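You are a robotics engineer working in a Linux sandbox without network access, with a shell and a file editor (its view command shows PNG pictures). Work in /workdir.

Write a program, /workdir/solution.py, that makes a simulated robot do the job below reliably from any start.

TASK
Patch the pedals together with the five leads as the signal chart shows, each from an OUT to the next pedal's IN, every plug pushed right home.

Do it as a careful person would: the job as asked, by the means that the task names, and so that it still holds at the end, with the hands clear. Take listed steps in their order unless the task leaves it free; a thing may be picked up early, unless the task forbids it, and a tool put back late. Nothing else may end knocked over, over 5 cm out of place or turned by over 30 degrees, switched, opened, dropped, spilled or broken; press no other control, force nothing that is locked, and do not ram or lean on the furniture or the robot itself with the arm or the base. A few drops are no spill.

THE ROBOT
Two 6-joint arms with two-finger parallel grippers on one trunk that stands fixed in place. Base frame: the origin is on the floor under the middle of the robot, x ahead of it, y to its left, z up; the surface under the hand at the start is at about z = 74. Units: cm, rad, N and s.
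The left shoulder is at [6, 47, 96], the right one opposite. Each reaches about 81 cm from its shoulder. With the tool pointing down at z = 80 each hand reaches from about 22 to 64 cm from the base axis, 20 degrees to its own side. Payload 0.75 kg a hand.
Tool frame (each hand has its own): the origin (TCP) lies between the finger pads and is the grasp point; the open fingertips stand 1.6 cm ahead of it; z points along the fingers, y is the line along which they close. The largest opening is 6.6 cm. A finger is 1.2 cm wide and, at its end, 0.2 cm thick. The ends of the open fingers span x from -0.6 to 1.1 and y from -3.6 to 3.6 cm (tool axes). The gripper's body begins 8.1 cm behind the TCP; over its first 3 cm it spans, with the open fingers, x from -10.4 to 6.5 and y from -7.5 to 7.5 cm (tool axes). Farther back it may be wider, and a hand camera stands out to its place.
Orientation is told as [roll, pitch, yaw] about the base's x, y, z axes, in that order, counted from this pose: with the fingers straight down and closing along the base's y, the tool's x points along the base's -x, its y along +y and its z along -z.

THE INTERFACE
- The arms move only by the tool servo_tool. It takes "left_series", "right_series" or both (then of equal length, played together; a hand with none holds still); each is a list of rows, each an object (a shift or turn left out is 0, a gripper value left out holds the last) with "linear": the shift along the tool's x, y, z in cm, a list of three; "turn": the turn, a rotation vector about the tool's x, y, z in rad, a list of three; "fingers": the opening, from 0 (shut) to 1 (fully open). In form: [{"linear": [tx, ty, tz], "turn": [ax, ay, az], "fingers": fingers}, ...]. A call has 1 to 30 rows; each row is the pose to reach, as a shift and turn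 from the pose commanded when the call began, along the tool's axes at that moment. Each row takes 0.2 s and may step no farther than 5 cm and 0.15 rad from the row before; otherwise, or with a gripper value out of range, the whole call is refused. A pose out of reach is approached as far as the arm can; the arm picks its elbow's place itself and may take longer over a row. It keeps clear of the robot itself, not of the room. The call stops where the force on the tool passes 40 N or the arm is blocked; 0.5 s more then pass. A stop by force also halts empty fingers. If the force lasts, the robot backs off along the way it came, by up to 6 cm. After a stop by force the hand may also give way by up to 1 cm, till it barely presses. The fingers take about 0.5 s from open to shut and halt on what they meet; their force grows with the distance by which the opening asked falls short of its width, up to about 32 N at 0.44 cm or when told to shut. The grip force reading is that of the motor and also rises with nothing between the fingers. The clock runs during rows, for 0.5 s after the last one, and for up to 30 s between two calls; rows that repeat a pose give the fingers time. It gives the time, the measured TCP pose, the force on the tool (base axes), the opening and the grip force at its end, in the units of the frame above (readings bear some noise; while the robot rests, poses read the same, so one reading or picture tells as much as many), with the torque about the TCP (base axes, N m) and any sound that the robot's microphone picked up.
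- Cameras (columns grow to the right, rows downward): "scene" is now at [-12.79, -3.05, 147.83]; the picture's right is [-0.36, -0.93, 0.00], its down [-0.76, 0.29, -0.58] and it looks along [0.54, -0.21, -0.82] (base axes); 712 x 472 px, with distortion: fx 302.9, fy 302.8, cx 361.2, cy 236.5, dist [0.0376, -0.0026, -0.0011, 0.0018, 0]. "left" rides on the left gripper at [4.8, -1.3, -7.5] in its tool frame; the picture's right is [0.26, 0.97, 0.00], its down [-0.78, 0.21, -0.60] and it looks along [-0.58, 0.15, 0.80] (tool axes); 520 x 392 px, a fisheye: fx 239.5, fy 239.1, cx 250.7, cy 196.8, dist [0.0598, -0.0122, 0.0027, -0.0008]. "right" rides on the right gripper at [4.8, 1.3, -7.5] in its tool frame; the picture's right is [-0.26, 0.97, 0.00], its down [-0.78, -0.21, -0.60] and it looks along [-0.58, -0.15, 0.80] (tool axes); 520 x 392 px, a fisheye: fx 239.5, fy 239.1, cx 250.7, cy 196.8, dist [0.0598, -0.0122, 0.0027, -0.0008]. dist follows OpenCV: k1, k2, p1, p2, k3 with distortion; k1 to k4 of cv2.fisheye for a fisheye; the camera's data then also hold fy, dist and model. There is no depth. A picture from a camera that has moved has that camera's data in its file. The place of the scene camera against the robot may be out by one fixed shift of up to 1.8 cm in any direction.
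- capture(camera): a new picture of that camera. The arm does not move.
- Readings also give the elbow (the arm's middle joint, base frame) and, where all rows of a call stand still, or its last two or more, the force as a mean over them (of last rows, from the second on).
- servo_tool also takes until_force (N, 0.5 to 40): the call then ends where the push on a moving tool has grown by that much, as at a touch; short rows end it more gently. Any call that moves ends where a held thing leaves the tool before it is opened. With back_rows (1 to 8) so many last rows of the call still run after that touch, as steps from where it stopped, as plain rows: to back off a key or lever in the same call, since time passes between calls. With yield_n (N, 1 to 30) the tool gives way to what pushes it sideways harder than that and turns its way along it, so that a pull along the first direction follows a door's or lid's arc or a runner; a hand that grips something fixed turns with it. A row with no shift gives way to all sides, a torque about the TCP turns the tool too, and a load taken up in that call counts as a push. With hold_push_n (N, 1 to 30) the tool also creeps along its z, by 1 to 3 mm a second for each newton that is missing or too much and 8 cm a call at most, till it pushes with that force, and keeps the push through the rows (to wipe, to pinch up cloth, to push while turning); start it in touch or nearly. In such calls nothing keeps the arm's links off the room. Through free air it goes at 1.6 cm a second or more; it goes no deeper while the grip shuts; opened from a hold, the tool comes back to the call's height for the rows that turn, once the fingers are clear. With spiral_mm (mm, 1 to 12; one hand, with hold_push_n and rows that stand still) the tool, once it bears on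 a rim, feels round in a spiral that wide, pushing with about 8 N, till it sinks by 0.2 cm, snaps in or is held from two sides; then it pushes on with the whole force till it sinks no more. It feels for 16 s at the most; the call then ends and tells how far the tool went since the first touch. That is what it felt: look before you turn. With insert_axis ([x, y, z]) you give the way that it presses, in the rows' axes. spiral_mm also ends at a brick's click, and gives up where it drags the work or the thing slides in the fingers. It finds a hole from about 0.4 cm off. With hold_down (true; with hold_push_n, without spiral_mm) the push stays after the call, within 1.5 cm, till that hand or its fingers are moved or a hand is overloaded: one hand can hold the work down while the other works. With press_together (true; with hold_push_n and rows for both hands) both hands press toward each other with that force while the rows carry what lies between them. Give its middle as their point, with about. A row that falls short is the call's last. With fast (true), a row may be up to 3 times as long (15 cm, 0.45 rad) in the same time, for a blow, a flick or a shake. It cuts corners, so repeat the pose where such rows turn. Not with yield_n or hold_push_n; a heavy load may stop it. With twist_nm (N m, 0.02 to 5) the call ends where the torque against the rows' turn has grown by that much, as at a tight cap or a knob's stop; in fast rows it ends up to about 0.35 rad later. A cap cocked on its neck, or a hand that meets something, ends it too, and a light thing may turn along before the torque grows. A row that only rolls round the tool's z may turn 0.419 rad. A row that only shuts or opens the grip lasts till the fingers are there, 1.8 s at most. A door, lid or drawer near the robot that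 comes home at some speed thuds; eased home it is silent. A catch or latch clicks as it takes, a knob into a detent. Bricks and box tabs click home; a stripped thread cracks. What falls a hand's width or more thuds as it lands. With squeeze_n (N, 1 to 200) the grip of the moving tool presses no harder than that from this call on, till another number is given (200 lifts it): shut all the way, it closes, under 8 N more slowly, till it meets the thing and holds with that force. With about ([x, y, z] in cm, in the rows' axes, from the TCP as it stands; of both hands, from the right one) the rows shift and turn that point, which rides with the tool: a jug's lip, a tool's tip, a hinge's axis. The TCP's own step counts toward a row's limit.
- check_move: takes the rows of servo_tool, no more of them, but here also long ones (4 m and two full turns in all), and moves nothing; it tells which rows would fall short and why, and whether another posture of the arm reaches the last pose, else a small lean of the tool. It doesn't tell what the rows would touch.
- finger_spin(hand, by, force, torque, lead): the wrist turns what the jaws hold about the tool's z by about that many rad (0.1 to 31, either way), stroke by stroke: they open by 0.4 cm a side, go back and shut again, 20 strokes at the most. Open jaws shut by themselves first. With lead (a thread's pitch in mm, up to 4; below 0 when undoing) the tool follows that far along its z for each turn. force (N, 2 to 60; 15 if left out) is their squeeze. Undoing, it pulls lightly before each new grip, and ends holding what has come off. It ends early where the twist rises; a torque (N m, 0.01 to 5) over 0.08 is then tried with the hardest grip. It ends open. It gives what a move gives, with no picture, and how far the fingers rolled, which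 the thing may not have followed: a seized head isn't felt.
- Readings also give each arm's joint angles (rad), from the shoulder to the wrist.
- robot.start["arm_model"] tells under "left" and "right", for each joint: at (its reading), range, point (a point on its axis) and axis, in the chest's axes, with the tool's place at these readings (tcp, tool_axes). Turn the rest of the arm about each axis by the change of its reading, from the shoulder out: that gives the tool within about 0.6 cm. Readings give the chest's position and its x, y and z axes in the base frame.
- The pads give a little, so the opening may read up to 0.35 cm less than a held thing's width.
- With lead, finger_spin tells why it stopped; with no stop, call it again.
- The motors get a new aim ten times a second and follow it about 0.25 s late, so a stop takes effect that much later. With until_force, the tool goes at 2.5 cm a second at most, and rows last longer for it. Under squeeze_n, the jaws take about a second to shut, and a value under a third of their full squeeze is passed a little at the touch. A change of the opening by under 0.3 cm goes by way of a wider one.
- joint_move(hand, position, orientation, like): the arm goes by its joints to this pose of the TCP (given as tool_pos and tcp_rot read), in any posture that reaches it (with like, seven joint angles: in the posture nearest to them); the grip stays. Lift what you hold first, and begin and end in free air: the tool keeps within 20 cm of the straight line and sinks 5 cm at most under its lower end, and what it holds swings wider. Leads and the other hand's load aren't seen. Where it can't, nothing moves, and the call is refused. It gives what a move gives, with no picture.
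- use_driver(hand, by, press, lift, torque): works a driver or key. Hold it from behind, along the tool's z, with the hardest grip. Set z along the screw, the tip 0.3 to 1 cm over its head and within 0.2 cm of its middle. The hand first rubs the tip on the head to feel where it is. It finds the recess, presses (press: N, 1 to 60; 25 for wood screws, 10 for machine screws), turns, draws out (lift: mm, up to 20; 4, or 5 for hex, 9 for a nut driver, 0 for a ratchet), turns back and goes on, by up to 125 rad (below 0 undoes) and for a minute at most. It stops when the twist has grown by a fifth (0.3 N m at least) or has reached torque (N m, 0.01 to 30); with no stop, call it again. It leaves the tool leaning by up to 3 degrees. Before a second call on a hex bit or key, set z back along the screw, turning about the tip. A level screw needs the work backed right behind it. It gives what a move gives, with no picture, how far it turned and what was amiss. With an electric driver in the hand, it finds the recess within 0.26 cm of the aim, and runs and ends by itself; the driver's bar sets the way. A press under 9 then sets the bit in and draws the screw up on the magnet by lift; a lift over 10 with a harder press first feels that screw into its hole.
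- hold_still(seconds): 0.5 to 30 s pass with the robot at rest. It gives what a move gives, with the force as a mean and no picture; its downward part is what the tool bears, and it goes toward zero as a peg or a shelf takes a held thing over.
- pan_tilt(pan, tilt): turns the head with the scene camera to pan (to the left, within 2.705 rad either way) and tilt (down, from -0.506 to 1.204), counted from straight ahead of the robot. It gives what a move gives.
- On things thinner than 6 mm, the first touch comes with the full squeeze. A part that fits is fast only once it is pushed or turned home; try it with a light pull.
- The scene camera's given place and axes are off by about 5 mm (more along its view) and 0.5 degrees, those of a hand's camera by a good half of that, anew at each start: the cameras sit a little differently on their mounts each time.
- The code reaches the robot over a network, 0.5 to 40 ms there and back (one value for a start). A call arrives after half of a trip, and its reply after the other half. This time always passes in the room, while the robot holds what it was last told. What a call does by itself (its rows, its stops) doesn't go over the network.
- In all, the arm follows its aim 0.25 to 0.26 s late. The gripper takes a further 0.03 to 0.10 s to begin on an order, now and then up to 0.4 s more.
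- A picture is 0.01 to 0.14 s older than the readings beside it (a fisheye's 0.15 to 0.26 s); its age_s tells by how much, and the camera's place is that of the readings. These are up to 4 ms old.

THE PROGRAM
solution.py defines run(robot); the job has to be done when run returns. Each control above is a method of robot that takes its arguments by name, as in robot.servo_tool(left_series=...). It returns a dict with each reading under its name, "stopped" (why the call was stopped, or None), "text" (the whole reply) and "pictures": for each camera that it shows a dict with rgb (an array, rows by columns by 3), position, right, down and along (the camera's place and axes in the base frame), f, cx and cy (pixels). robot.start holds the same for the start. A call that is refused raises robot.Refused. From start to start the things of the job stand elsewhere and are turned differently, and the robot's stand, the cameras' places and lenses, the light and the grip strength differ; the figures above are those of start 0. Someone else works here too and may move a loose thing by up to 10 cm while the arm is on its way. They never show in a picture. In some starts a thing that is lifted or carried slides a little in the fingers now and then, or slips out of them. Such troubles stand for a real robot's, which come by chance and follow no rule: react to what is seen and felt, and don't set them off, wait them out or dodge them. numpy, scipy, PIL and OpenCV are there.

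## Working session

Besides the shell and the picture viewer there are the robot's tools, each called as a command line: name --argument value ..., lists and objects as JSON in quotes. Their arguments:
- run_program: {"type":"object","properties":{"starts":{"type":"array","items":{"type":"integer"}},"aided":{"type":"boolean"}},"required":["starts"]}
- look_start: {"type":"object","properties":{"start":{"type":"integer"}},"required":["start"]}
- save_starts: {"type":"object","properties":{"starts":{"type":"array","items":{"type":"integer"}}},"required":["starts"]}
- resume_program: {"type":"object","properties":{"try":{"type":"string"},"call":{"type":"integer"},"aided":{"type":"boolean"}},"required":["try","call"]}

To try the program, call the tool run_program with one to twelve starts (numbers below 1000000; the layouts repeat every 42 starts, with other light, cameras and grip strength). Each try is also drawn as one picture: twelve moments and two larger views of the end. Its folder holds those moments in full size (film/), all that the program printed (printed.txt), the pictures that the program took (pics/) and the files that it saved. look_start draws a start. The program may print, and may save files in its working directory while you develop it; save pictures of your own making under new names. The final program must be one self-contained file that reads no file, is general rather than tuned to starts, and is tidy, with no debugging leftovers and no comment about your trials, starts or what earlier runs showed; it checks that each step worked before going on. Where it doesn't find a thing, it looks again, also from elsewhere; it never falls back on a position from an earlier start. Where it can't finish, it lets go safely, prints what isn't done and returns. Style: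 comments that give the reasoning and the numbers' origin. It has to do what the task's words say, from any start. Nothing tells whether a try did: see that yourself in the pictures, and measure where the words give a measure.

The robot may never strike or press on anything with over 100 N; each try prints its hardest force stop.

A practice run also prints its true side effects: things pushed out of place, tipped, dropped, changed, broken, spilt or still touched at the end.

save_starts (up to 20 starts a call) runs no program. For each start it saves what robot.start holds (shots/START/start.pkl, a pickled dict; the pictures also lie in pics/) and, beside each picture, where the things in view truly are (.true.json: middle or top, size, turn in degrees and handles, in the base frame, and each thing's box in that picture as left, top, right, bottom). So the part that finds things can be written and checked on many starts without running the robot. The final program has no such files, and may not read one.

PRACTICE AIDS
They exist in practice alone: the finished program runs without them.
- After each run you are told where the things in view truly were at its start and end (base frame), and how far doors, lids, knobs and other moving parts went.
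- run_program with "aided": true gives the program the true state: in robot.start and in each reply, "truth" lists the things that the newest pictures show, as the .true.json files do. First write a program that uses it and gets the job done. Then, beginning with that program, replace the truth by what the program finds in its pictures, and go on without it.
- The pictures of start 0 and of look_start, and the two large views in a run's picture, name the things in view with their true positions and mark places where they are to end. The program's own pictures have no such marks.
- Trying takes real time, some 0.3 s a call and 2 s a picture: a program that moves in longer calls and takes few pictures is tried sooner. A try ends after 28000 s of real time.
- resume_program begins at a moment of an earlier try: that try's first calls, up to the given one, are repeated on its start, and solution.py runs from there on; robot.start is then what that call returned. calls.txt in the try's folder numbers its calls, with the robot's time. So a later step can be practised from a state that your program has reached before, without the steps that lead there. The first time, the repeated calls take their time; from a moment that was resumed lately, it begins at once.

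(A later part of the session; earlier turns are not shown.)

```bash
cd /workdir && wc -l src/*.py dev/harness.py && cat src/a_head.py src/c_arm.py
```

```text
   79 src/a_head.py
  536 src/b_vision.py
  254 src/c_arm.py
  130 src/d_plan.py
  637 src/e_job.py
   36 dev/harness.py
 1672 total
"""Patch six pedals together with five leads, in the order that the signal chart shows.

The head camera reads the chart and finds the board and the plugs. Each arm is then calibrated on the
jacks, since its true pose is some degrees off its readings. Plug by plug: grip the barrel where it
lies (the table sets it level), line it up with the jack in the hand's camera, push till it snaps home,
let go and check it. Units are cm, rad and N; names that end in _deg are degrees.
"""
import contextlib
import copy
import functools
import itertools

import cv2
import numpy as np
from scipy.optimize import least_squares, linear_sum_assignment
from scipy.spatial.transform import Rotation

UP = np.array([0., 0., 1.])
TABLE_Z = 74.
FULL_OPENING = 6.6

# The plug, along its axis from its middle: 7 long, of which 3 go into the jack.
PLUG_RADIUS = .65
TIP = 3.5
HOME_DEPTH = 3.
GRIP = -1.5  # on the barrel, with the fingers clear of the pedal when the plug is home
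LEAD_LENGTH = 37.  # from the middle of one plug to that of the other

# The board: six pedals in a row, with IN on the left and OUT on the right of the face toward the robot.
PEDAL_PITCH = 9.2
JACK_SIDE = 1.8
JACK_HEIGHT = 4.6
BOARD_DEPTH = 11.8
BOARD_LENGTH = 57.

# Paints in middling light. Only their ratios count, so that exposure and colour cast drop out.
WOOD, METAL, RUBBER = (77, 61, 47), (205, 200, 190), (36, 34, 32)
LEADS = {'red': (160, 58, 50), 'yellow': (180, 147, 50), 'blue': (55, 84, 138),
         'white': (190, 185, 170), 'green': (54, 114, 68)}
PEDALS = {'TUNER': (125, 120, 102), 'FUZZ': (122, 34, 26), 'CHORUS': (31, 59, 94),
          'DRIVE': (132, 95, 12), 'REVERB': (66, 44, 80), 'ECHO': (34, 72, 40)}
RING, HOLE = (88, 79, 69), (26, 24, 20)


class Trouble(Exception):
    """A step did not work; the text tells what was seen or felt."""


# ---------------------------------------------------------------- geometry

def turned(vector):
    return cv2.Rodrigues(np.asarray(vector, float))[0]


def turn_of(matrix):
    return Rotation.from_matrix(matrix).as_rotvec()


def ahead(heading):
    """The level unit vector at this heading (or one for each of several headings)."""
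    return np.stack([np.cos(heading), np.sin(heading), 0 * np.asarray(heading)], -1)


def leftward(heading):
    return ahead(np.asarray(heading) + np.pi / 2)


def wrapped(angle):
    return (angle + np.pi) % (2 * np.pi) - np.pi


def span(low, high, step):
    """Evenly spaced values from low to high, about one step apart."""
    return np.linspace(low, high, int(round(abs(high - low) / step)) + 1)


def grid(*axes):
    return np.array(list(itertools.product(*axes)), float)


# ---------------------------------------------------------------- the arms

DOWN = np.diag([-1., 1., -1.])


def attitude(pitch, heading=0., roll=0.):
    """Tool axes with the fingers leaning ahead by pitch, rolled about the level line at that heading."""
    return turned(heading * UP) @ turned([roll, 0, 0]) @ turned([0, -pitch, 0]) @ DOWN


class Arm:
    """One arm, moved in the frame of the head camera's pictures.

    The motors read the joints a little wrong, and each joint stops short of its command by its friction.
    The first is calibrated once; the second is learnt from every free move and added to the commands.
    """
    JOINTS = [0, 1, 3, 4, 5, 6]  # the third of the seven readings is a joint that this arm does not have
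    LEVERS = np.array([1, 1, 1, 20, 20, 20.])  # weighs turns against shifts: the tool is 20 cm from the wrist
    STIFFNESS = np.array([150, 150, 230, 60, 60, 30.])  # N m / rad, from the sag under known pushes
    FRICTION = np.array([2.5, 17, 6.5, 4, 4, 3.5]) / 1000  # rad by which a joint trails its command
    SAG = np.array([1, -14, -4, -1, -1, 2]) / 1000  # rad by which its command must lead it against gravity
    REACH = 59.3  # from shoulder to wrist: a little short of the straight arm's 60.5

    def __init__(self, job, name):
        self.job, self.name, self.side = job, name, 1 if name == 'left' else -1
        model, chest = job.reply['arm_model'][name], np.array(job.reply['chest position'], float)
        self.zero, self.limits = np.array(model['at'])[self.JOINTS], np.array(model['range'])[self.JOINTS]
        self.limits[2, 0] = .4  # the elbow is straight at 0.3, and must not fold over to the other side
        self.pivots = np.array(model['point'])[self.JOINTS] + chest
        self.shafts = np.array(model['axis'])[self.JOINTS]
        self.shafts /= np.linalg.norm(self.shafts, axis=1, keepdims=True)
        self.tool = np.array(model['tcp']) + chest, Rotation.from_matrix(np.array(model['tool_axes']).T).as_matrix()
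        self.joint_error, self.base_error = np.zeros(6), np.zeros(3)
        (place, axes), camera = self.reading(), View(job.reply['pictures'][name])
        self.mount = (camera.eye - place) @ axes, axes.T @ camera.axes
        self.camera_shift, self.camera_turn = np.zeros(3), np.zeros(3)
        # Per joint: the middle and the half width of the band in which friction holds it, with covariance.
        self.band = np.c_[self.SAG, self.FRICTION]
        self.band_doubt = np.array([np.diag([.003, .2 * width]) ** 2 for width in self.FRICTION])
        self.command = self.reading()[0] + .45 * UP, attitude(0)
        self.touches = []  # the heights, against the calibration, at which the fingertips have met the table

    def get(self, key):
        return self.job.reply[f'{self.name}_{key}']

    def reading(self):
        axes = Rotation.from_euler('xyz', self.get('tcp_rot')).as_matrix() @ DOWN
        return np.array(self.get('tool_pos'), float), axes

    def forward(self, joints):
        """The tool's place and axes at these joint angles, and their Jacobian."""
        axes, shift, pivots, shafts = np.eye(3), np.zeros(3), [], []
        for pivot, shaft, angle in zip(self.pivots, self.shafts, joints - self.zero):
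            pivots.append(axes @ pivot + shift)
            shafts.append(axes @ shaft)
            axes = axes @ turned(shaft * angle)
            shift = pivots[-1] - axes @ pivot
        place = axes @ self.tool[0] + shift
        return place, axes @ self.tool[1], np.vstack([np.cross(shafts, place - pivots).T, np.array(shafts).T])

    def inverse(self, place, axes, joints):
        """The joint angles near the given ones that come closest to a pose, and the cm that are missing."""
        for _ in range(40):
            now, now_axes, jacobian = self.forward(joints)
            error = self.LEVERS * np.r_[place - now, turn_of(axes @ now_axes.T)]
            jacobian = self.LEVERS[:, None] * jacobian
            if np.linalg.norm(error) < 1e-4:
                break
            step = np.linalg.solve(jacobian.T @ jacobian + .05 * np.eye(6), jacobian.T @ error)
            joints = np.clip(joints + step * min(1, .4 / np.abs(step).max()), *self.limits.T)
        return joints, np.linalg.norm(error)

    def joints(self):
        return self.inverse(*self.reading(), np.array(self.get('joint angles'))[self.JOINTS])[0]

    def pose(self, joints=None):
        """Where the tool truly is, by the calibration."""
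        place, axes, _ = self.forward((self.joints() if joints is None else joints) + self.joint_error)
        return place + self.base_error, axes

    def joints_for(self, place, axes, near):
        return self.inverse(place - self.base_error, axes, near + self.joint_error)[0] - self.joint_error

    def camera(self, joints):
        place, axes = self.pose(joints)
        return place + axes @ (self.mount[0] + self.camera_shift), axes @ turned(self.camera_turn) @ self.mount[1]

    def view(self, picture):
        """A picture just taken by this hand, set at the camera's true pose and with the fingers masked."""
        view = View(picture)
        view.joints, (place, axes) = self.joints(), self.pose()
        view.eye, view.axes = self.camera(view.joints)
        for side in (1, -1):
            for piece in finger_pieces(self.get('opening') - .06, side):
                view.hide(place + piece @ axes.T)
        return view

    def calibrate(self, sightings):
        """Fit the arm's errors to (view, points of the room, their pixels); returns the typical miss in pixels.

        Each error is weighed against its likely size: the light wrist joints are the least true.
        """
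        likely = np.r_[.015, .012, .012, .03, .03, .05, 1.5, 1.5, 1., .004, .004, .004]

        def misses(errors):
            self.joint_error, self.base_error, self.camera_turn = np.split(errors * likely, (6, 9))
            return np.concatenate([(view.project(points, *self.camera(view.joints)) - pixels).ravel()
                                   for view, points, pixels in sightings])

        def robust(errors):
            miss = misses(errors) / .7
            return np.r_[miss / (1 + (miss / 2) ** 2) ** .25, errors]

        best = least_squares(robust, np.r_[self.joint_error, self.base_error, self.camera_turn] / likely).x
        return np.percentile(np.abs(misses(best)), 75)

    def wrist(self, place, axes):
        """From the shoulder to the wrist, for a pose of the tool."""
        return place - self.base_error - 20 * axes[:, 2] - self.pivots[1]

    def within_reach(self, place, axes):
        wrist = self.wrist(place, axes)
        return place - wrist * max(1 - self.REACH / np.linalg.norm(wrist), 0), axes

    def strain(self, place, axes, easy):
        """A cost for a pose: the arm rubs hard once it is stretched farther than easy, its wrist turns
        wildly as the tool lines up with the forearm, and its last joint ends at 3.05."""
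        stretch = np.linalg.norm(self.wrist(place, axes))
        if stretch > self.REACH - 1:
            return 100 + stretch
        joints, missing = self.inverse(place - self.base_error, axes, self.zero)
        excess = np.maximum([stretch - easy, .4 - joints[4], abs(joints[5]) - 2.5], 0)
        return excess ** 2 @ (.1, 100, 50) + 100 * (missing > .1)

    def bands(self, joints):
        """The friction bands in this posture. The shoulder sags and rubs more the farther the wrist is out."""
        out = np.linalg.norm(self.wrist(*self.pose(joints))[:2]) - 40
        return self.band + np.outer([0, out, 0, 0, 0, 0], (-.00048, .0004))

    def play(self, commands, opening=None):
        """Send commanded poses as rows, with more put between them where a step is over a row's limit."""
        poses, (last, last_axes) = [], self.command
        for place, axes in commands:
            turn = turn_of(axes @ last_axes.T)
            count = int(max(np.linalg.norm(place - last) / 4.8, np.linalg.norm(turn) / .14)) + 1
            poses += [(last + (place - last) * k / count, turned(turn * k / count) @ last_axes)
                      for k in range(1, count + 1)]
            last, last_axes = place, axes
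        for first in range(0, len(poses), 30):
            origin, frame = self.command
            rows = [{'linear': ((place - origin) @ frame).tolist(), 'turn': turn_of(frame.T @ axes).tolist()}
                    for place, axes in poses[first:first + 30]]
            if opening is not None:
                rows[0]['fingers'] = min(opening / FULL_OPENING, 1.)
            reply = self.job.call('servo_tool', **{f'{self.name}_series': rows})
            self.command = poses[first:first + 30][-1]
            if reply['stopped'] or 'commanded pose is now' in reply['text']:
                self.command = self.reading()
            if reply['stopped']:
                break
        return reply

    def fingers(self, opening):
        return self.play([self.command] * 4, opening)

    def go(self, place, axes=None, via=(), speed=3., opening=None, free=True):
        """Move along straight lines through the poses in via, at speed cm a row, easing out at the end.

        A free move is one that should touch nothing.
        """
        start = self.joints()
        last, last_axes = self.pose(start)
        axes = last_axes if axes is None else axes
        path, legs = [], list(via) + [(np.asarray(place, float), axes)]
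        self.band_doubt += np.diag([1.5e-4, .5e-4]) ** 2 * (4 + np.sum((legs[-1][0] - last) ** 2))
        for number, (goal, goal_axes) in enumerate(legs, 1):
            turn = turn_of(goal_axes @ last_axes.T)
            if abs(start[5]) > 1.5 and np.sign(start[5]) * turn @ self.forward(start)[2][3:, 5] > 2:
                turn *= 1 - 2 * np.pi / np.linalg.norm(turn)  # the short way round leads into the last joint's end
            length = max(np.linalg.norm(goal - last), 30 * np.linalg.norm(turn), 1e-6)
            left = [0.]
            while left[-1] < length:
                left.append(left[-1] + (min(speed, .2 + .8 * left[-1]) if number == len(legs) else speed))
            for share in 1 - np.array(left[-2::-1]) / left[-1]:
                path.append(self.within_reach(last + (goal - last) * share, turned(turn * share) @ last_axes))
            last, last_axes = goal, goal_axes

        # A joint that has to move is commanded to the near edge of its band, less the doubt about that
        # edge: falling short is put right by a small push more, whereas going back costs the whole band.
        joints, since, commands = start, start.copy(), []
        aim, way, travel = self.inverse(*self.command, start)[0], np.zeros(6), np.zeros(6)
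        for pose in path:
            joints = self.joints_for(*pose, joints)
            bands = self.bands(joints)
            for j in np.flatnonzero(np.abs(joints - since) > np.array([.6, .6, .8, 1.5, 1.5, 3]) / 1000):
                change = joints[j] - since[j]
                travel[j] = abs(change) + (travel[j] if change * way[j] > 0 else 0)
                way[j], since[j] = np.sign(change), joints[j]
                edge = np.array([1, way[j]])
                aim[j] = joints[j] + edge @ bands[j] - .4 * way[j] * np.sqrt(edge @ self.band_doubt[j] @ edge)
            commands.append(self.forward(aim)[:2])
        reply = self.play(commands + commands[-1:], opening)
        if free and reply['stopped']:
            raise Trouble(f"the {self.name} arm was stopped: {reply['stopped']}")
        if free and np.linalg.norm(self.pose()[0] - path[-1][0]) > 2.5:
            self.command = self.reading()  # a command out of reach is dropped for the pose that the arm got to
            raise Trouble(f'the {self.name} arm did not get to where it was sent')
        if free:
            end = self.joints()
            # Where two wrist axes nearly line up, the readings hardly tell their angles apart.
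            noise = .02 * np.linalg.norm(np.linalg.pinv(self.LEVERS[:, None] * self.forward(end)[2], 1e-4), axis=1)
            for j in np.flatnonzero(way):
                direct = abs(travel[j] - abs(since[j] - start[j])) < 1e-4
                if direct or travel[j] > .015:
                    stuck = direct and way[j] * (end[j] - start[j]) < .0004
                    surprise = aim[j] - end[j] + .002 * way[j] * stuck - bands[j] @ (1, way[j])
                    if not stuck or surprise * way[j] > 0:
                        self.learn(j, way[j], surprise, noise[j])
        say(self.name, 'to', np.round(place, 1), 'err', (self.pose()[0] - place).round(2), 'rot', np.degrees(turn_of(self.pose()[1] @ axes.T)).round(1), 'dq', ((self.joints() - joints) * 1e3).round(0), 'way', way.astype(int), 'c', (self.band[:, 0] * 1e3).round(0), 'w', (self.band[:, 1] * 1e3).round(0), 'F', np.round(self.get('force')), reply['stopped'] or '')  #D
        return reply

    def learn(self, joint, way, surprise, noise):
        """One Kalman step for a joint's friction band, from how much more it trailed than was expected."""
        edge, doubt = np.array([1, way]), self.band_doubt[joint]
        gain = doubt @ edge / (edge @ doubt @ edge + noise ** 2)
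        sag, friction = self.SAG[joint], self.FRICTION[joint]
        self.band[joint] = np.clip(self.band[joint] + gain * surprise, (sag - .02, .5 * friction),
                                   (sag + .02, 1.8 * friction))
        doubt -= np.outer(gain, edge @ doubt)

    def pressing(self, place, axes, way, force, at):
        """The command for a pose reached along way, with a force borne at an offset from the tool."""
        joints = self.joints_for(place, axes, self.joints())
        jacobian, bands = self.forward(joints)[2], self.bands(joints)
        ways = np.clip(np.linalg.solve(jacobian, np.r_[way, 0, 0, 0]) / .002, -1, 1)
        give = jacobian.T @ np.r_[force, np.cross(at, force)] / 100 / self.STIFFNESS
        return self.forward(joints + bands[:, 0] + ways * bands[:, 1] + give)[:2]

    def press(self, place, axes, way, force=0., at=np.zeros(3)):
        """Glide toward a pose along way, with so much more force than it takes to move freely."""
        (last, last_axes), (goal, goal_axes) = self.command, self.pressing(place, axes, way, force * way, at)
        turn = turn_of(goal_axes @ last_axes.T)
        return self.play([(last + (goal - last) * k, turned(turn * k) @ last_axes) for k in (.35, .7, 1, 1)])

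    def relax(self):
        """Take the strain off whatever the tool touches, by commanding the middle of every band."""
        joints = self.joints()
        return self.play([self.forward(joints + self.bands(joints)[:, 0])[:2]] * 2)

    def holding(self):
        """Whether the fingers are shut on a barrel: 1.3 thick, less what the pads give."""
        return .9 < self.get('opening') < 1.38
```

```bash
cd /workdir && cat src/d_plan.py && sed -n 1,330p src/e_job.py
```

```text
# ---------------------------------------------------------------- planning

def body(pose):
    """Points along a plug, seen from above."""
    return pose[:2] + np.outer(span(-3, 3, 1), ahead(pose[3])[:2])


def cable(poses):
    """Roughly where a lead's cable runs, from plug to plug: two legs of 11 and, between them, a half circle."""
    first, last = (pose[:2] - 4.5 * ahead(pose[3])[:2] for pose in (poses[0], poses[-1]))
    heading = poses[0][3] + wrapped(poses[-1][3] - poses[0][3]) / 2
    apart = (first - last) @ leftward(heading)[:2]
    centre = (first + last) / 2 - np.sqrt(max(11 ** 2 - (abs(apart) / 2 - 2.6) ** 2, 0)) * ahead(heading)[:2]
    bend = centre + 2.6 * ahead(heading + np.copysign(span(.5, 1.5, .1) * np.pi, apart))[:, :2]
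    return np.vstack([np.linspace(first, bend[0], 15), bend[1:-1], np.linspace(bend[-1], last, 15)])


def outline(poses):
    return np.vstack([cable(poses)] + [body(pose) for pose in poses])


def share_along(poses, point):
    """How far along a lead's cable a point lies, from 0 at its first plug to 1 at its last."""
    distances = np.linalg.norm(cable(poses) - point, axis=1)
    return distances.argmin() / (len(distances) - 1)


def hindrance(points, pose, room):
    """From 0 to about room: how far these points come into the room that fingers need around a plug."""
    return max(room - np.linalg.norm(points[:, None] - body(pose), axis=-1).min(), 0) ** 2 / room


def splay(apart):
    """How far a loose plug turns away from the other of its lead when they are this far apart."""
    return np.sign(apart) * np.interp(abs(apart), (5, 8, 11, 15), (0, .25, .7, .9))


def landing(board, jack, pose):
    """Where the second plug of a lead gets to from this pose while the first is put into a jack.

    The cable is a springy U. If the first plug moves away sideways, it opens into a V and the second
    stays back, at most 14.5 to the side. If not, the U shoves the second plug up to the board.
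    """
    depth, left, height = board.local(pose[:3]) - (0, board.offset(jack), 0)
    apart = np.sign(left) * np.interp(abs(left), (0, 5, 7, 12, 18), (1, 8, 10.5, 12, 14.5))
    depth = np.interp(abs(left), (5, 7, 12, 18), (-4, *[min(.6 * depth - 2.3, -5)] * 2, -9.5))
    place = laid(board.pose, np.array([[depth, board.offset(jack) + apart, height]]))[0, 0]
    return np.r_[place, board.pose[3] + splay(apart)]


def side_of(first, second):
    """1 if the second plug lies to the left of the first, else -1."""
    return np.copysign(1, (second[:3] - first[:3]) @ leftward(first[3]))


def plan(board, links, done, plugs, crossed, tangled, failures):
    """Which plug of which untouched lead goes into which jack next: (lead, pose, jack, side to hoist to or 0).

    Any lead fits any link, so all orders are weighed by how free each plug will lie when its turn
    comes: of the leads still on the table, and of the finished ones that hang over it. Tangled leads
    are hoisted clear of the table; the others are drawn across it.
    """
    hanging = {link: outline([board.plug(jack) for jack in link]) for link in links}
    lying = {lead: outline(poses) for lead, poses in plugs.items()}

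    def snag(lead, plug, other):
        """A lead that lies on the lifted one slides off if it crosses near the tail, or near an end of its own."""
        shares = [abs(1 - plug - share_along(plugs[lead], point)) + .5 - abs(share_along(plugs[other], point) - .5)
                  for upper, lower, point in crossed if (upper, lower) == (other, lead)]
        return 20 * max(shares, default=0) ** 2

    @functools.cache
    def costs(lead, plug, link, jack):
        """The cost of this start in itself, and what each other lead and each other link adds to it."""
        first, second = plugs[lead][plug], plugs[lead][plug - 1]
        side = side_of(first, second)
        if lead in tangled:
            second = board.plug(jack, -17.5, 12.5 * side)  # where the hanging tail comes down
        left, other_left = (board.local(pose[:3])[1] - board.offset(jack) for pose in (first, second))
        landed = landing(board, jack, second)
        wrong_side = other_left * (board.offset(sum(link) - jack) - board.offset(jack)) < 0
        twisted = other_left * side <= 0
        own = .003 * left ** 2 + .2 * np.clip(9 - abs(other_left), 0, 5) ** 2 + 3 * wrong_side + 3 * twisted
        dragged = [second + (landed - second) * share for share in (.33, .67)]

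        def added(points, room):
            return (hindrance(points, first, room) + hindrance(points, landed, room + .5)
                    + .4 * max(hindrance(points, pose, room) for pose in dragged))

        return own + failures(lead, first), {
            **{other: added(lying[other], 2.5) + snag(lead, plug, other) for other in lying},
            **{other: added(hanging[other], 3.5) for other in links}}

    @functools.cache
    def best(leads, hung):
        choices = []
        for lead, link in itertools.product(leads, set(links) - hung):
            rest = best(leads - {lead}, hung | {link})[0]
            for plug, jack in itertools.product(range(len(plugs[lead])), link):
                own, added = costs(lead, plug, link, jack)
                choices.append((rest + own + sum(added[other] for other in (leads - {lead}) | hung), lead, plug, jack))
        return min(choices, default=(0.,))

    cost, lead, plug, jack = best(frozenset(plugs), frozenset(done))
    first, second = plugs[lead][plug], plugs[lead][plug - 1]
    say('plan', round(cost, 1), lead, plug, jack, 'HOIST' if lead in tangled else '', 'snag', [round(snag(lead, plug, o), 1) for o in plugs])  #D
    return lead, first, jack, side_of(first, second) * (lead in tangled)


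# The platform that the arms stand on, and points on the outside of a hand (tool axes).
PLATFORM = np.array([[-30, -70, 60], [18., 70, 83]])
HAND = np.vstack([grid((-10.4, -3, 6.5), (-2.5, 2.5), (-8.1, -11)), grid((-3, 3), (-7.5, -4, 4, 7.5), (-8.1, -11))]
                 + [(piece[:4] + share * (piece[4:] - piece[:4]))
                    for side in (1, -1) for piece in finger_pieces(2.8, side) for share in (0, .25, .5, .75)])


def clearance(points, low, high):
    """The least distance of the points from a box, negative inside."""
    outside = np.maximum(low - points, points - high)
    return np.min(np.linalg.norm(np.maximum(outside, 0), axis=1) + np.minimum(outside.max(1), 0))


def grip_place(pose, axes, opening=0., along=GRIP):
    """Where the tool stands with its pads on a plug's barrel and its lowest fingertip level with its underside."""
    tips = grid((-.15, 1.05), (-opening / 2, opening / 2), [1.6]) @ axes.T
    height = pose[2] - PLUG_RADIUS - tips[:, 2].min()
    # The pads meet the barrel at the height of its axis, 0.45 to the camera's side of the tool's z.
    pad = axes @ (.45, 0, 0) + axes[:, 2] * (pose[2] - height - .45 * axes[2, 0]) / axes[2, 2]
    return pose[:3] + along * ahead(pose[3]) - pad


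# ---------------------------------------------------------------- the job

class Grip:
    """A plug in a hand: its middle and its axis in tool axes, and the tool's pitch against that axis."""

    def __init__(self, arm, lead, pose, pitch, view):
        place, axes = arm.pose()
        self.arm, self.lead, self.pitch = arm, lead, pitch
        self.middle, self.axis = (pose[:3] - place) @ axes, ahead(pose[3]) @ axes
        # It is known again by a drawing, which has the table behind it, and by this view, which needs none.
        points, drawn = plug_template(view.eye, pose, lead, .1)
        seen = view.sample(laid(pose, points))[0]
        own = (np.linalg.norm(drawn - tint(WOOD), axis=1) > .05) & (seen[:, 3] > .9) & (points[:, 0] > -5)
        self.looks = [(points, drawn), (points[own], seen[own, :3])]

    @property
    def tip(self):
        return self.middle + TIP * self.axis

    def pose(self):
        place, axes = self.arm.pose()
        axis = axes @ self.axis
        return np.r_[place + axes @ self.middle, np.arctan2(axis[1], axis[0])]

    def tool_for(self, pose, roll=0.):
        """The tool's pose that puts the plug level at this pose."""
        axes = attitude(self.pitch, pose[3], roll)
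        axes = turned(np.cross(axes @ self.axis, ahead(pose[3]))) @ axes
        return pose[:3] - axes @ self.middle, axes


class Job:
    def __init__(self, robot):
        self.robot, self.reply = robot, robot.start
        self.arms = [Arm(self, 'left'), Arm(self, 'right')]
        self.head_error, self.ready = 0., False
        self.board, self.links, self.first_sight = None, [], None
        self.grip = None
        self.plugs = {}  # lead: poses of its loose plugs, as last seen
        self.seated = {}  # jack: the lead whose plug was seen in it
        self.setbacks = 0  # steps that have failed since the last plug went in
        self.tangled = set()  # the leads that have been seen to cross another
        self.misses = []  # (lead, pose, place on the barrel or None if no plug was there) of picks that failed

    def call(self, name, **arguments):
        reply = getattr(self.robot, name)(**arguments)
        if 'left_tool_pos' in reply:
            self.reply = reply
        return reply

    def look(self, arm, tag=''):
        view = arm.view(self.call('capture', camera=arm.name)['pictures'][arm.name])
        note(tag=tag, eye=view.eye, axes=view.axes, board=self.board.pose, pose=arm.pose(), mask=np.packbits(view.image[..., 3] > 0), grip=self.grip and self.grip.pose())  #D
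        return view

    def overview(self):
        view = View(self.call('capture', camera='scene')['pictures']['scene'])
        view.eye[2] -= self.head_error
        note(tag='scene', eye=view.eye, axes=view.axes)  #D
        return view

    def park(self, *arms):
        """Straight up out of the cables, then aside, out of the head camera's view."""
        for arm in arms or self.arms:
            place, axes = arm.pose()
            goal = np.array([33., 44 * arm.side, 100])
            if np.linalg.norm(place - goal) > 4:
                arm.go(goal, attitude(0), via=[(np.r_[place[:2], max(place[2], 90)], axes)], speed=4.5)

    def viewpoint(self, arm, back, left, up, pitch_deg, swing_deg=0, roll_deg=0):
        place = laid(self.board.pose, np.array([[-back, left, up]]))[0, 0]
        pitch, swing, roll = np.radians([pitch_deg, swing_deg * arm.side, roll_deg * arm.side])
        return place, attitude(pitch, self.board.pose[3] + swing, roll)

    def arm_near(self, left):
        """The arm for a place this far left of the board's middle, with the other one out of its way."""
        near, far = self.arms if laid(self.board.pose, np.array([[-8, left, 0]]))[0, 0, 1] > 0 else self.arms[::-1]
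        self.park(far)
        return near

    # ------------------------------------------------------------ getting ready

    def read_room(self):
        for pan, tilt in ((0, .9), (.15, .75), (-.15, .75), (0, 1.05)):
            self.call('pan_tilt', pan=pan, tilt=tilt)
            view = self.overview()
            board, score = find_board(view)
            chain = read_chart(view, board) if score > .5 else None
            if chain:
                # The pedals' known spacing gives the head camera's true height over the table.
                error = board.pose[2] - TABLE_Z - JACK_HEIGHT
                self.head_error += error
                view.eye[2] -= error
                board.pose[2] -= error
                order = [board.pedals.index(name) for name in chain]
                self.board, self.links = board, [(2 * a + 1, 2 * b) for a, b in zip(order, order[1:])]
                self.first_sight = view, board
                return
        raise Trouble('the pedals and their chart could not be made out')

    def calibrate(self, arm):
        """Find the camera against the fingers, then the arm against the jacks from three sides."""
        for pitch in (0, .3, -.25):
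            if pitch:
                arm.go(arm.pose()[0], attitude(pitch))
            views, openings = [], []
            for opening in (1.2, FULL_OPENING):
                arm.fingers(opening)
                views.append(View(self.call('capture', camera=arm.name)['pictures'][arm.name]))
                views[-1].eye, views[-1].axes = arm.mount
                openings.append(arm.get('opening'))
            shift = camera_shift(views, openings)
            if shift is not None:
                arm.camera_shift = shift
                break
        sightings = []
        for back, left, *rest in ((8, 16, 10, 35), (13, 2, 12, 35, -10, -15), (8, 10.5, 4.5, 20, 0, -10)):
            arm.go(*self.viewpoint(arm, back, left * arm.side, *rest), speed=4)
            view = self.look(arm, 'cal')
            rings = find_jacks(view, self.board, 2.5 if sightings else 6)
            if len(rings) < 2:
                break
            sightings.append((view, np.array([self.board.jack(jack) for jack in rings]),
                              np.array([pixel for pixel, _ in rings.values()])))
            miss = arm.calibrate(sightings)
        self.park(arm)
        if len(sightings) < 3 or miss > 1.5:
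            raise Trouble(f'the {arm.name} hand did not see the jacks where the head did')
        say('calibrated', arm.name, np.degrees(arm.joint_error), arm.base_error, arm.camera_shift, miss)  #D

    def prepare(self):
        self.park()
        self.read_room()
        for arm in self.arms:
            self.calibrate(arm)
        before = self.board
        self.find_board_again()
        if np.linalg.norm(self.board.corners() - before.corners(), axis=1).max() > .4:
            raise Trouble('the board moved while the arms were calibrated on it')
        self.ready = True

    # ------------------------------------------------------------ finding things

    def find_board_again(self):
        self.park()
        view = self.overview()
        for reach in (1.5, 13.5):
            board, score = follow_board(view, self.board, *self.first_sight, reach)
            if score > (.85 if reach < 2 else .6):
                self.board = board
                say('board', round(score, 2), board.pose - self.first_sight[1].pose, truth('pedalboard'))  #D
                return view
        raise Trouble('the board is not to be seen')

    def convincing(self, score, bar):
        """Whether a match passes. The longer nothing has worked, the fainter a match is worth a try."""
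        return score > bar - .03 * min(self.setbacks, 5)

    def missed(self, lead, pose):
        """The places on the barrel of the picks that failed on this plug; None where it was not there at all."""
        return [place for name, where, place in self.misses
                if name == lead and np.linalg.norm(where[:3] - pose[:3]) < 2.5]

    def hide_fixtures(self, view):
        view.hide_long(self.board.corners(.3))
        view.hide_long(grid((8, PLATFORM[1, 0]), PLATFORM[:, 1], [PLATFORM[1, 2]]))
        for jack in self.seated:
            view.hide(plug_corners(self.board.plug(jack))[0])

    def loose_plugs(self, view, low, high):
        """The plugs that this picture shows loose on the table between two corners: {lead: poses}."""
        self.hide_fixtures(view)
        ends = {lead: [self.board.plug(jack) for jack in self.seated if self.seated[jack] == lead] for lead in LEADS}
        found = []
        for lead in LEADS:
            for pose, score in find_plugs(view, lead, low, high) if len(ends[lead]) < 2 else ():
                # A cable across a plug spoils its match, so what was seen before counts too.
                score += .12 * any(np.linalg.norm(old[:3] - pose[:3]) < 1 for old in self.plugs.get(lead, ()))
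                found.append((score - .25 * self.missed(lead, pose).count(None), lead, pose))
        plugs, taken = {}, []
        for score, lead, pose in sorted(found, key=lambda match: -match[0]):
            barrel = pose[:2] - 1.8 * ahead(pose[3])[:2]
            if (self.convincing(score, .6) and len(ends[lead]) < 2
                    and all(np.linalg.norm(barrel - other) > 1.1 for other in taken)
                    and all(np.linalg.norm(pose[:3] - end[:3]) < LEAD_LENGTH for end in ends[lead])):
                plugs.setdefault(lead, []).append(pose)
                ends[lead].append(pose)
                taken += list(body(pose))  # its metal could pass for a white plug
                say('  seen', lead, pose, round(score, 2))  #D
            taken.append(barrel)
        return plugs

    def survey(self):
        view = self.find_board_again()
        x, y = self.board.pose[:2]
        self.plugs = self.loose_plugs(view, (PLATFORM[1, 0] - 1, y - 56), (x + BOARD_DEPTH + 2, y + 56))

    def look_at(self, spot, tag):
        """A picture of a spot of the table from 24 cm, clear of the fingers and if possible from in front."""
        choices = []
        for arm, pitch, roll in itertools.product(self.arms, span(-.45, .15, .2), (0, .2, .4)):
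            axes = attitude(pitch, 0, -arm.side * roll)
            place = np.r_[spot, TABLE_Z] - axes @ (arm.mount[0] + (-7, 0, 23))
            cost = arm.strain(place, axes, 54) + self.crowding(place, axes) + 4 * (pitch + .45) ** 2 + 6 * roll ** 2
            choices.append((cost, arm, place, axes))
        _, arm, place, axes = min(choices, key=lambda choice: choice[0])
        self.park(*(other for other in self.arms if other is not arm))
        arm.go(place, axes, speed=4, opening=FULL_OPENING)
        return self.look(arm, tag)

    def find_crossings(self):
        """Where loose leads lie across each other. Which is on top only shows in a hand's picture."""
        found = []
        for pair in itertools.combinations([lead for lead in self.plugs if len(self.plugs[lead]) == 2], 2):
            first, second = (outline(self.plugs[lead]) for lead in pair)
            near = np.linalg.norm(first[:, None] - second, axis=-1) < 2
            if near.any():
                points = np.vstack([first[near.any(1)], second[near.any(0)]])
                spot = (points.min(0) + points.max(0)) / 2
                view = self.look_at(spot, 'cross')
                self.hide_fixtures(view)
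                found += [(upper, lower, point) for upper, lower, point in crossings(view, pair, spot)
                          if all(np.linalg.norm(cable(self.plugs[lead]) - point, axis=1).min() < 3.2 for lead in pair)]
                say('CROSS', pair, [(u, p.round(1)) for u, l, p in found if {u, l} == {*pair}])  #D
        self.tangled.update(lead for crossing in found for lead in crossing[:2])
        self.park()
        return found

    def search(self, leads, near):
        """Look for a plug of one of these leads with the hands' cameras, beginning at this much to the left."""
        places = grid((-8, -19), near + span(-28, 28, 14) if len(leads) == 1 else span(-42, 42, 14), [0])
        for place in sorted(places, key=lambda place: abs(place[1] - near) - place[0] / 2):
            spot = np.clip(laid(self.board.pose, place[None])[0, 0, :2], (PLATFORM[1, 0] + 5, -50), (60, 50))
            plugs = self.loose_plugs(self.look_at(spot, 'search'), spot - 11, spot + 11)
            say('SEARCH', place, list(plugs))  #D
            found = {lead: plugs[lead] for lead in leads if lead in plugs}
            if found:
                self.park()
                self.plugs.update(found)
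                return
        self.misses.clear()
        raise Trouble(f"no loose {' or '.join(leads)} plug is to be seen")

    def sight_board(self, view, reach, filled=()):
        """Put the board where this hand's picture shows it; returns the jacks that were made out."""
        filled, shown = {*self.seated, *filled}, view.image[..., 3].copy()
        for _ in range(3):  # the templates and masks fit only once the board's pose is nearly right
            before = self.board
            for jack in filled:
                view.hide(plug_corners(before.plug(jack))[0])
            jacks = find_jacks(view, before, reach, filled)
            view.image[..., 3] = shown
            if jacks:
                self.board = fit_board(view, before, jacks)
                say('  rings', [k for k in jacks if k not in filled], [k for k in jacks if k in filled], 'moved', self.board.pose - before.pose)  #D
            if all(np.linalg.norm(self.board.jack(jack) - before.jack(jack)) < .5 for jack in jacks):
                break
        return jacks

    # ------------------------------------------------------------ taking up and laying down

    def crowding(self, place, axes):
        """A cost for the hand coming near the platform, the board or a seated plug."""
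        points = place + HAND @ axes.T
        local, half = self.board.local(points), BOARD_LENGTH / 2
        gaps = [clearance(points, *PLATFORM) - .7,
                clearance(local, (-.3, -half, -5), (BOARD_DEPTH, half, 3.2)),
                clearance(local, (1.2, -half, -5), (BOARD_DEPTH, half, 4.5))]
        gaps += [clearance(local - (0, self.board.offset(jack), 0), (-4.5, -.65, -.65), (0, .65, .65))
                 for jack in self.seated]
        return 8 * np.sum(np.maximum(.7 - np.array(gaps), 0) ** 2)

    def lean_at_plug(self, arm, pose, pitch):
        """The best roll for gripping a plug on the table at this pitch: (cost, roll)."""
        def cost(roll):
            axes = attitude(pitch, pose[3], roll)
            place = grip_place(pose, axes)
            return arm.strain(place, axes, 53) + self.crowding(place, axes) + 60 * roll ** 2

        return min((cost(roll), roll) for roll in (0, .15, -.15, .3, -.3))

    def lean_at_jack(self, arm, jack, pitch):
        """The best roll at a jack: (cost, roll). Rolling toward its own shoulder spares the arm's reach."""
        def cost(roll):
            axes = attitude(pitch, self.board.pose[3], roll)
            return arm.strain(grip_place(self.board.plug(jack), axes), axes, 50) + 10 * roll ** 2

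        return min((cost(roll), roll) for roll in -arm.side * np.radians((0, 10, 20, 30)))

    def choose(self, *leans):
        """The arm and pitch that suit all of some places best: (cost, arm, pitch, a roll for each place)."""
        choices = []
        for arm, pitch in itertools.product(self.arms, np.radians((-17, -10, -3, 4, 11, 18, 25, 32))):
            costs, rolls = zip(*(lean(arm, where, pitch) for lean, where in leans))
            choices.append((sum(costs) + 25 * (pitch - .3) ** 2, arm, pitch, *rolls))
        say('choose', [(float(round(c[0], 1)), c[1].name, np.degrees(c[2:]).round()) for c in sorted(choices, key=lambda c: c[0])[:1]])  #D
        return min(choices, key=lambda choice: choice[0])

    def take_hold(self, arm, lead, pose, pitch):
        """Shut the fingers on the plug between them, and see where along it they hold."""
        arm.fingers(0)
        if not arm.holding():
            raise Trouble(f"the fingers shut to {arm.get('opening')} cm on the {lead} plug")
        place, axes = arm.pose()
        axis = np.cross(axes[:, 1], UP)  # the pads have squared the plug
        pose = np.r_[pose[:3], np.arctan2(axis[1], axis[0])]
        pose[:3] -= leftward(pose[3]) * ((pose[:3] - place) @ axes[:, 1]) / (leftward(pose[3]) @ axes[:, 1])
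        view = self.look(arm, 'held ' + lead)
        change, score = match_bent(only_lead(view, lead, behind(pose)), pose, [plug_template(view.eye, pose, lead, .1)],
                                   grid(span(-.8, .8, .2), [0], [0], [0]), (.1, .06, .015, 0))
        say('  held', arm.get('opening'), change, round(score, 2), truth(lead + ' plug'))  #D
        if not self.convincing(score, .45):
            raise Trouble(f'what the fingers hold does not look like the {lead} plug')
        pose[:3] += change[0] * ahead(pose[3]) + change[1] * leftward(pose[3])
        self.grip = Grip(arm, lead, pose, pitch, view)

    def pick(self, arm, lead, pose, pitch, roll):
        """Grip a plug that lies on the table. Returns whether it lay flat and free, as a true grip needs."""
        def over(height, opening=3., along=GRIP):
            axes = attitude(pitch, pose[3], roll)
            return grip_place(pose, axes, opening, along) + height * UP, axes

        def find(tag, *search):
            view = self.look(arm, tag + ' ' + lead)
            self.hide_fixtures(view)
            return view, *match_plug(only_lead(view, lead, behind(pose)), lead, pose, *search)

        failed = self.missed(lead, pose)
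```

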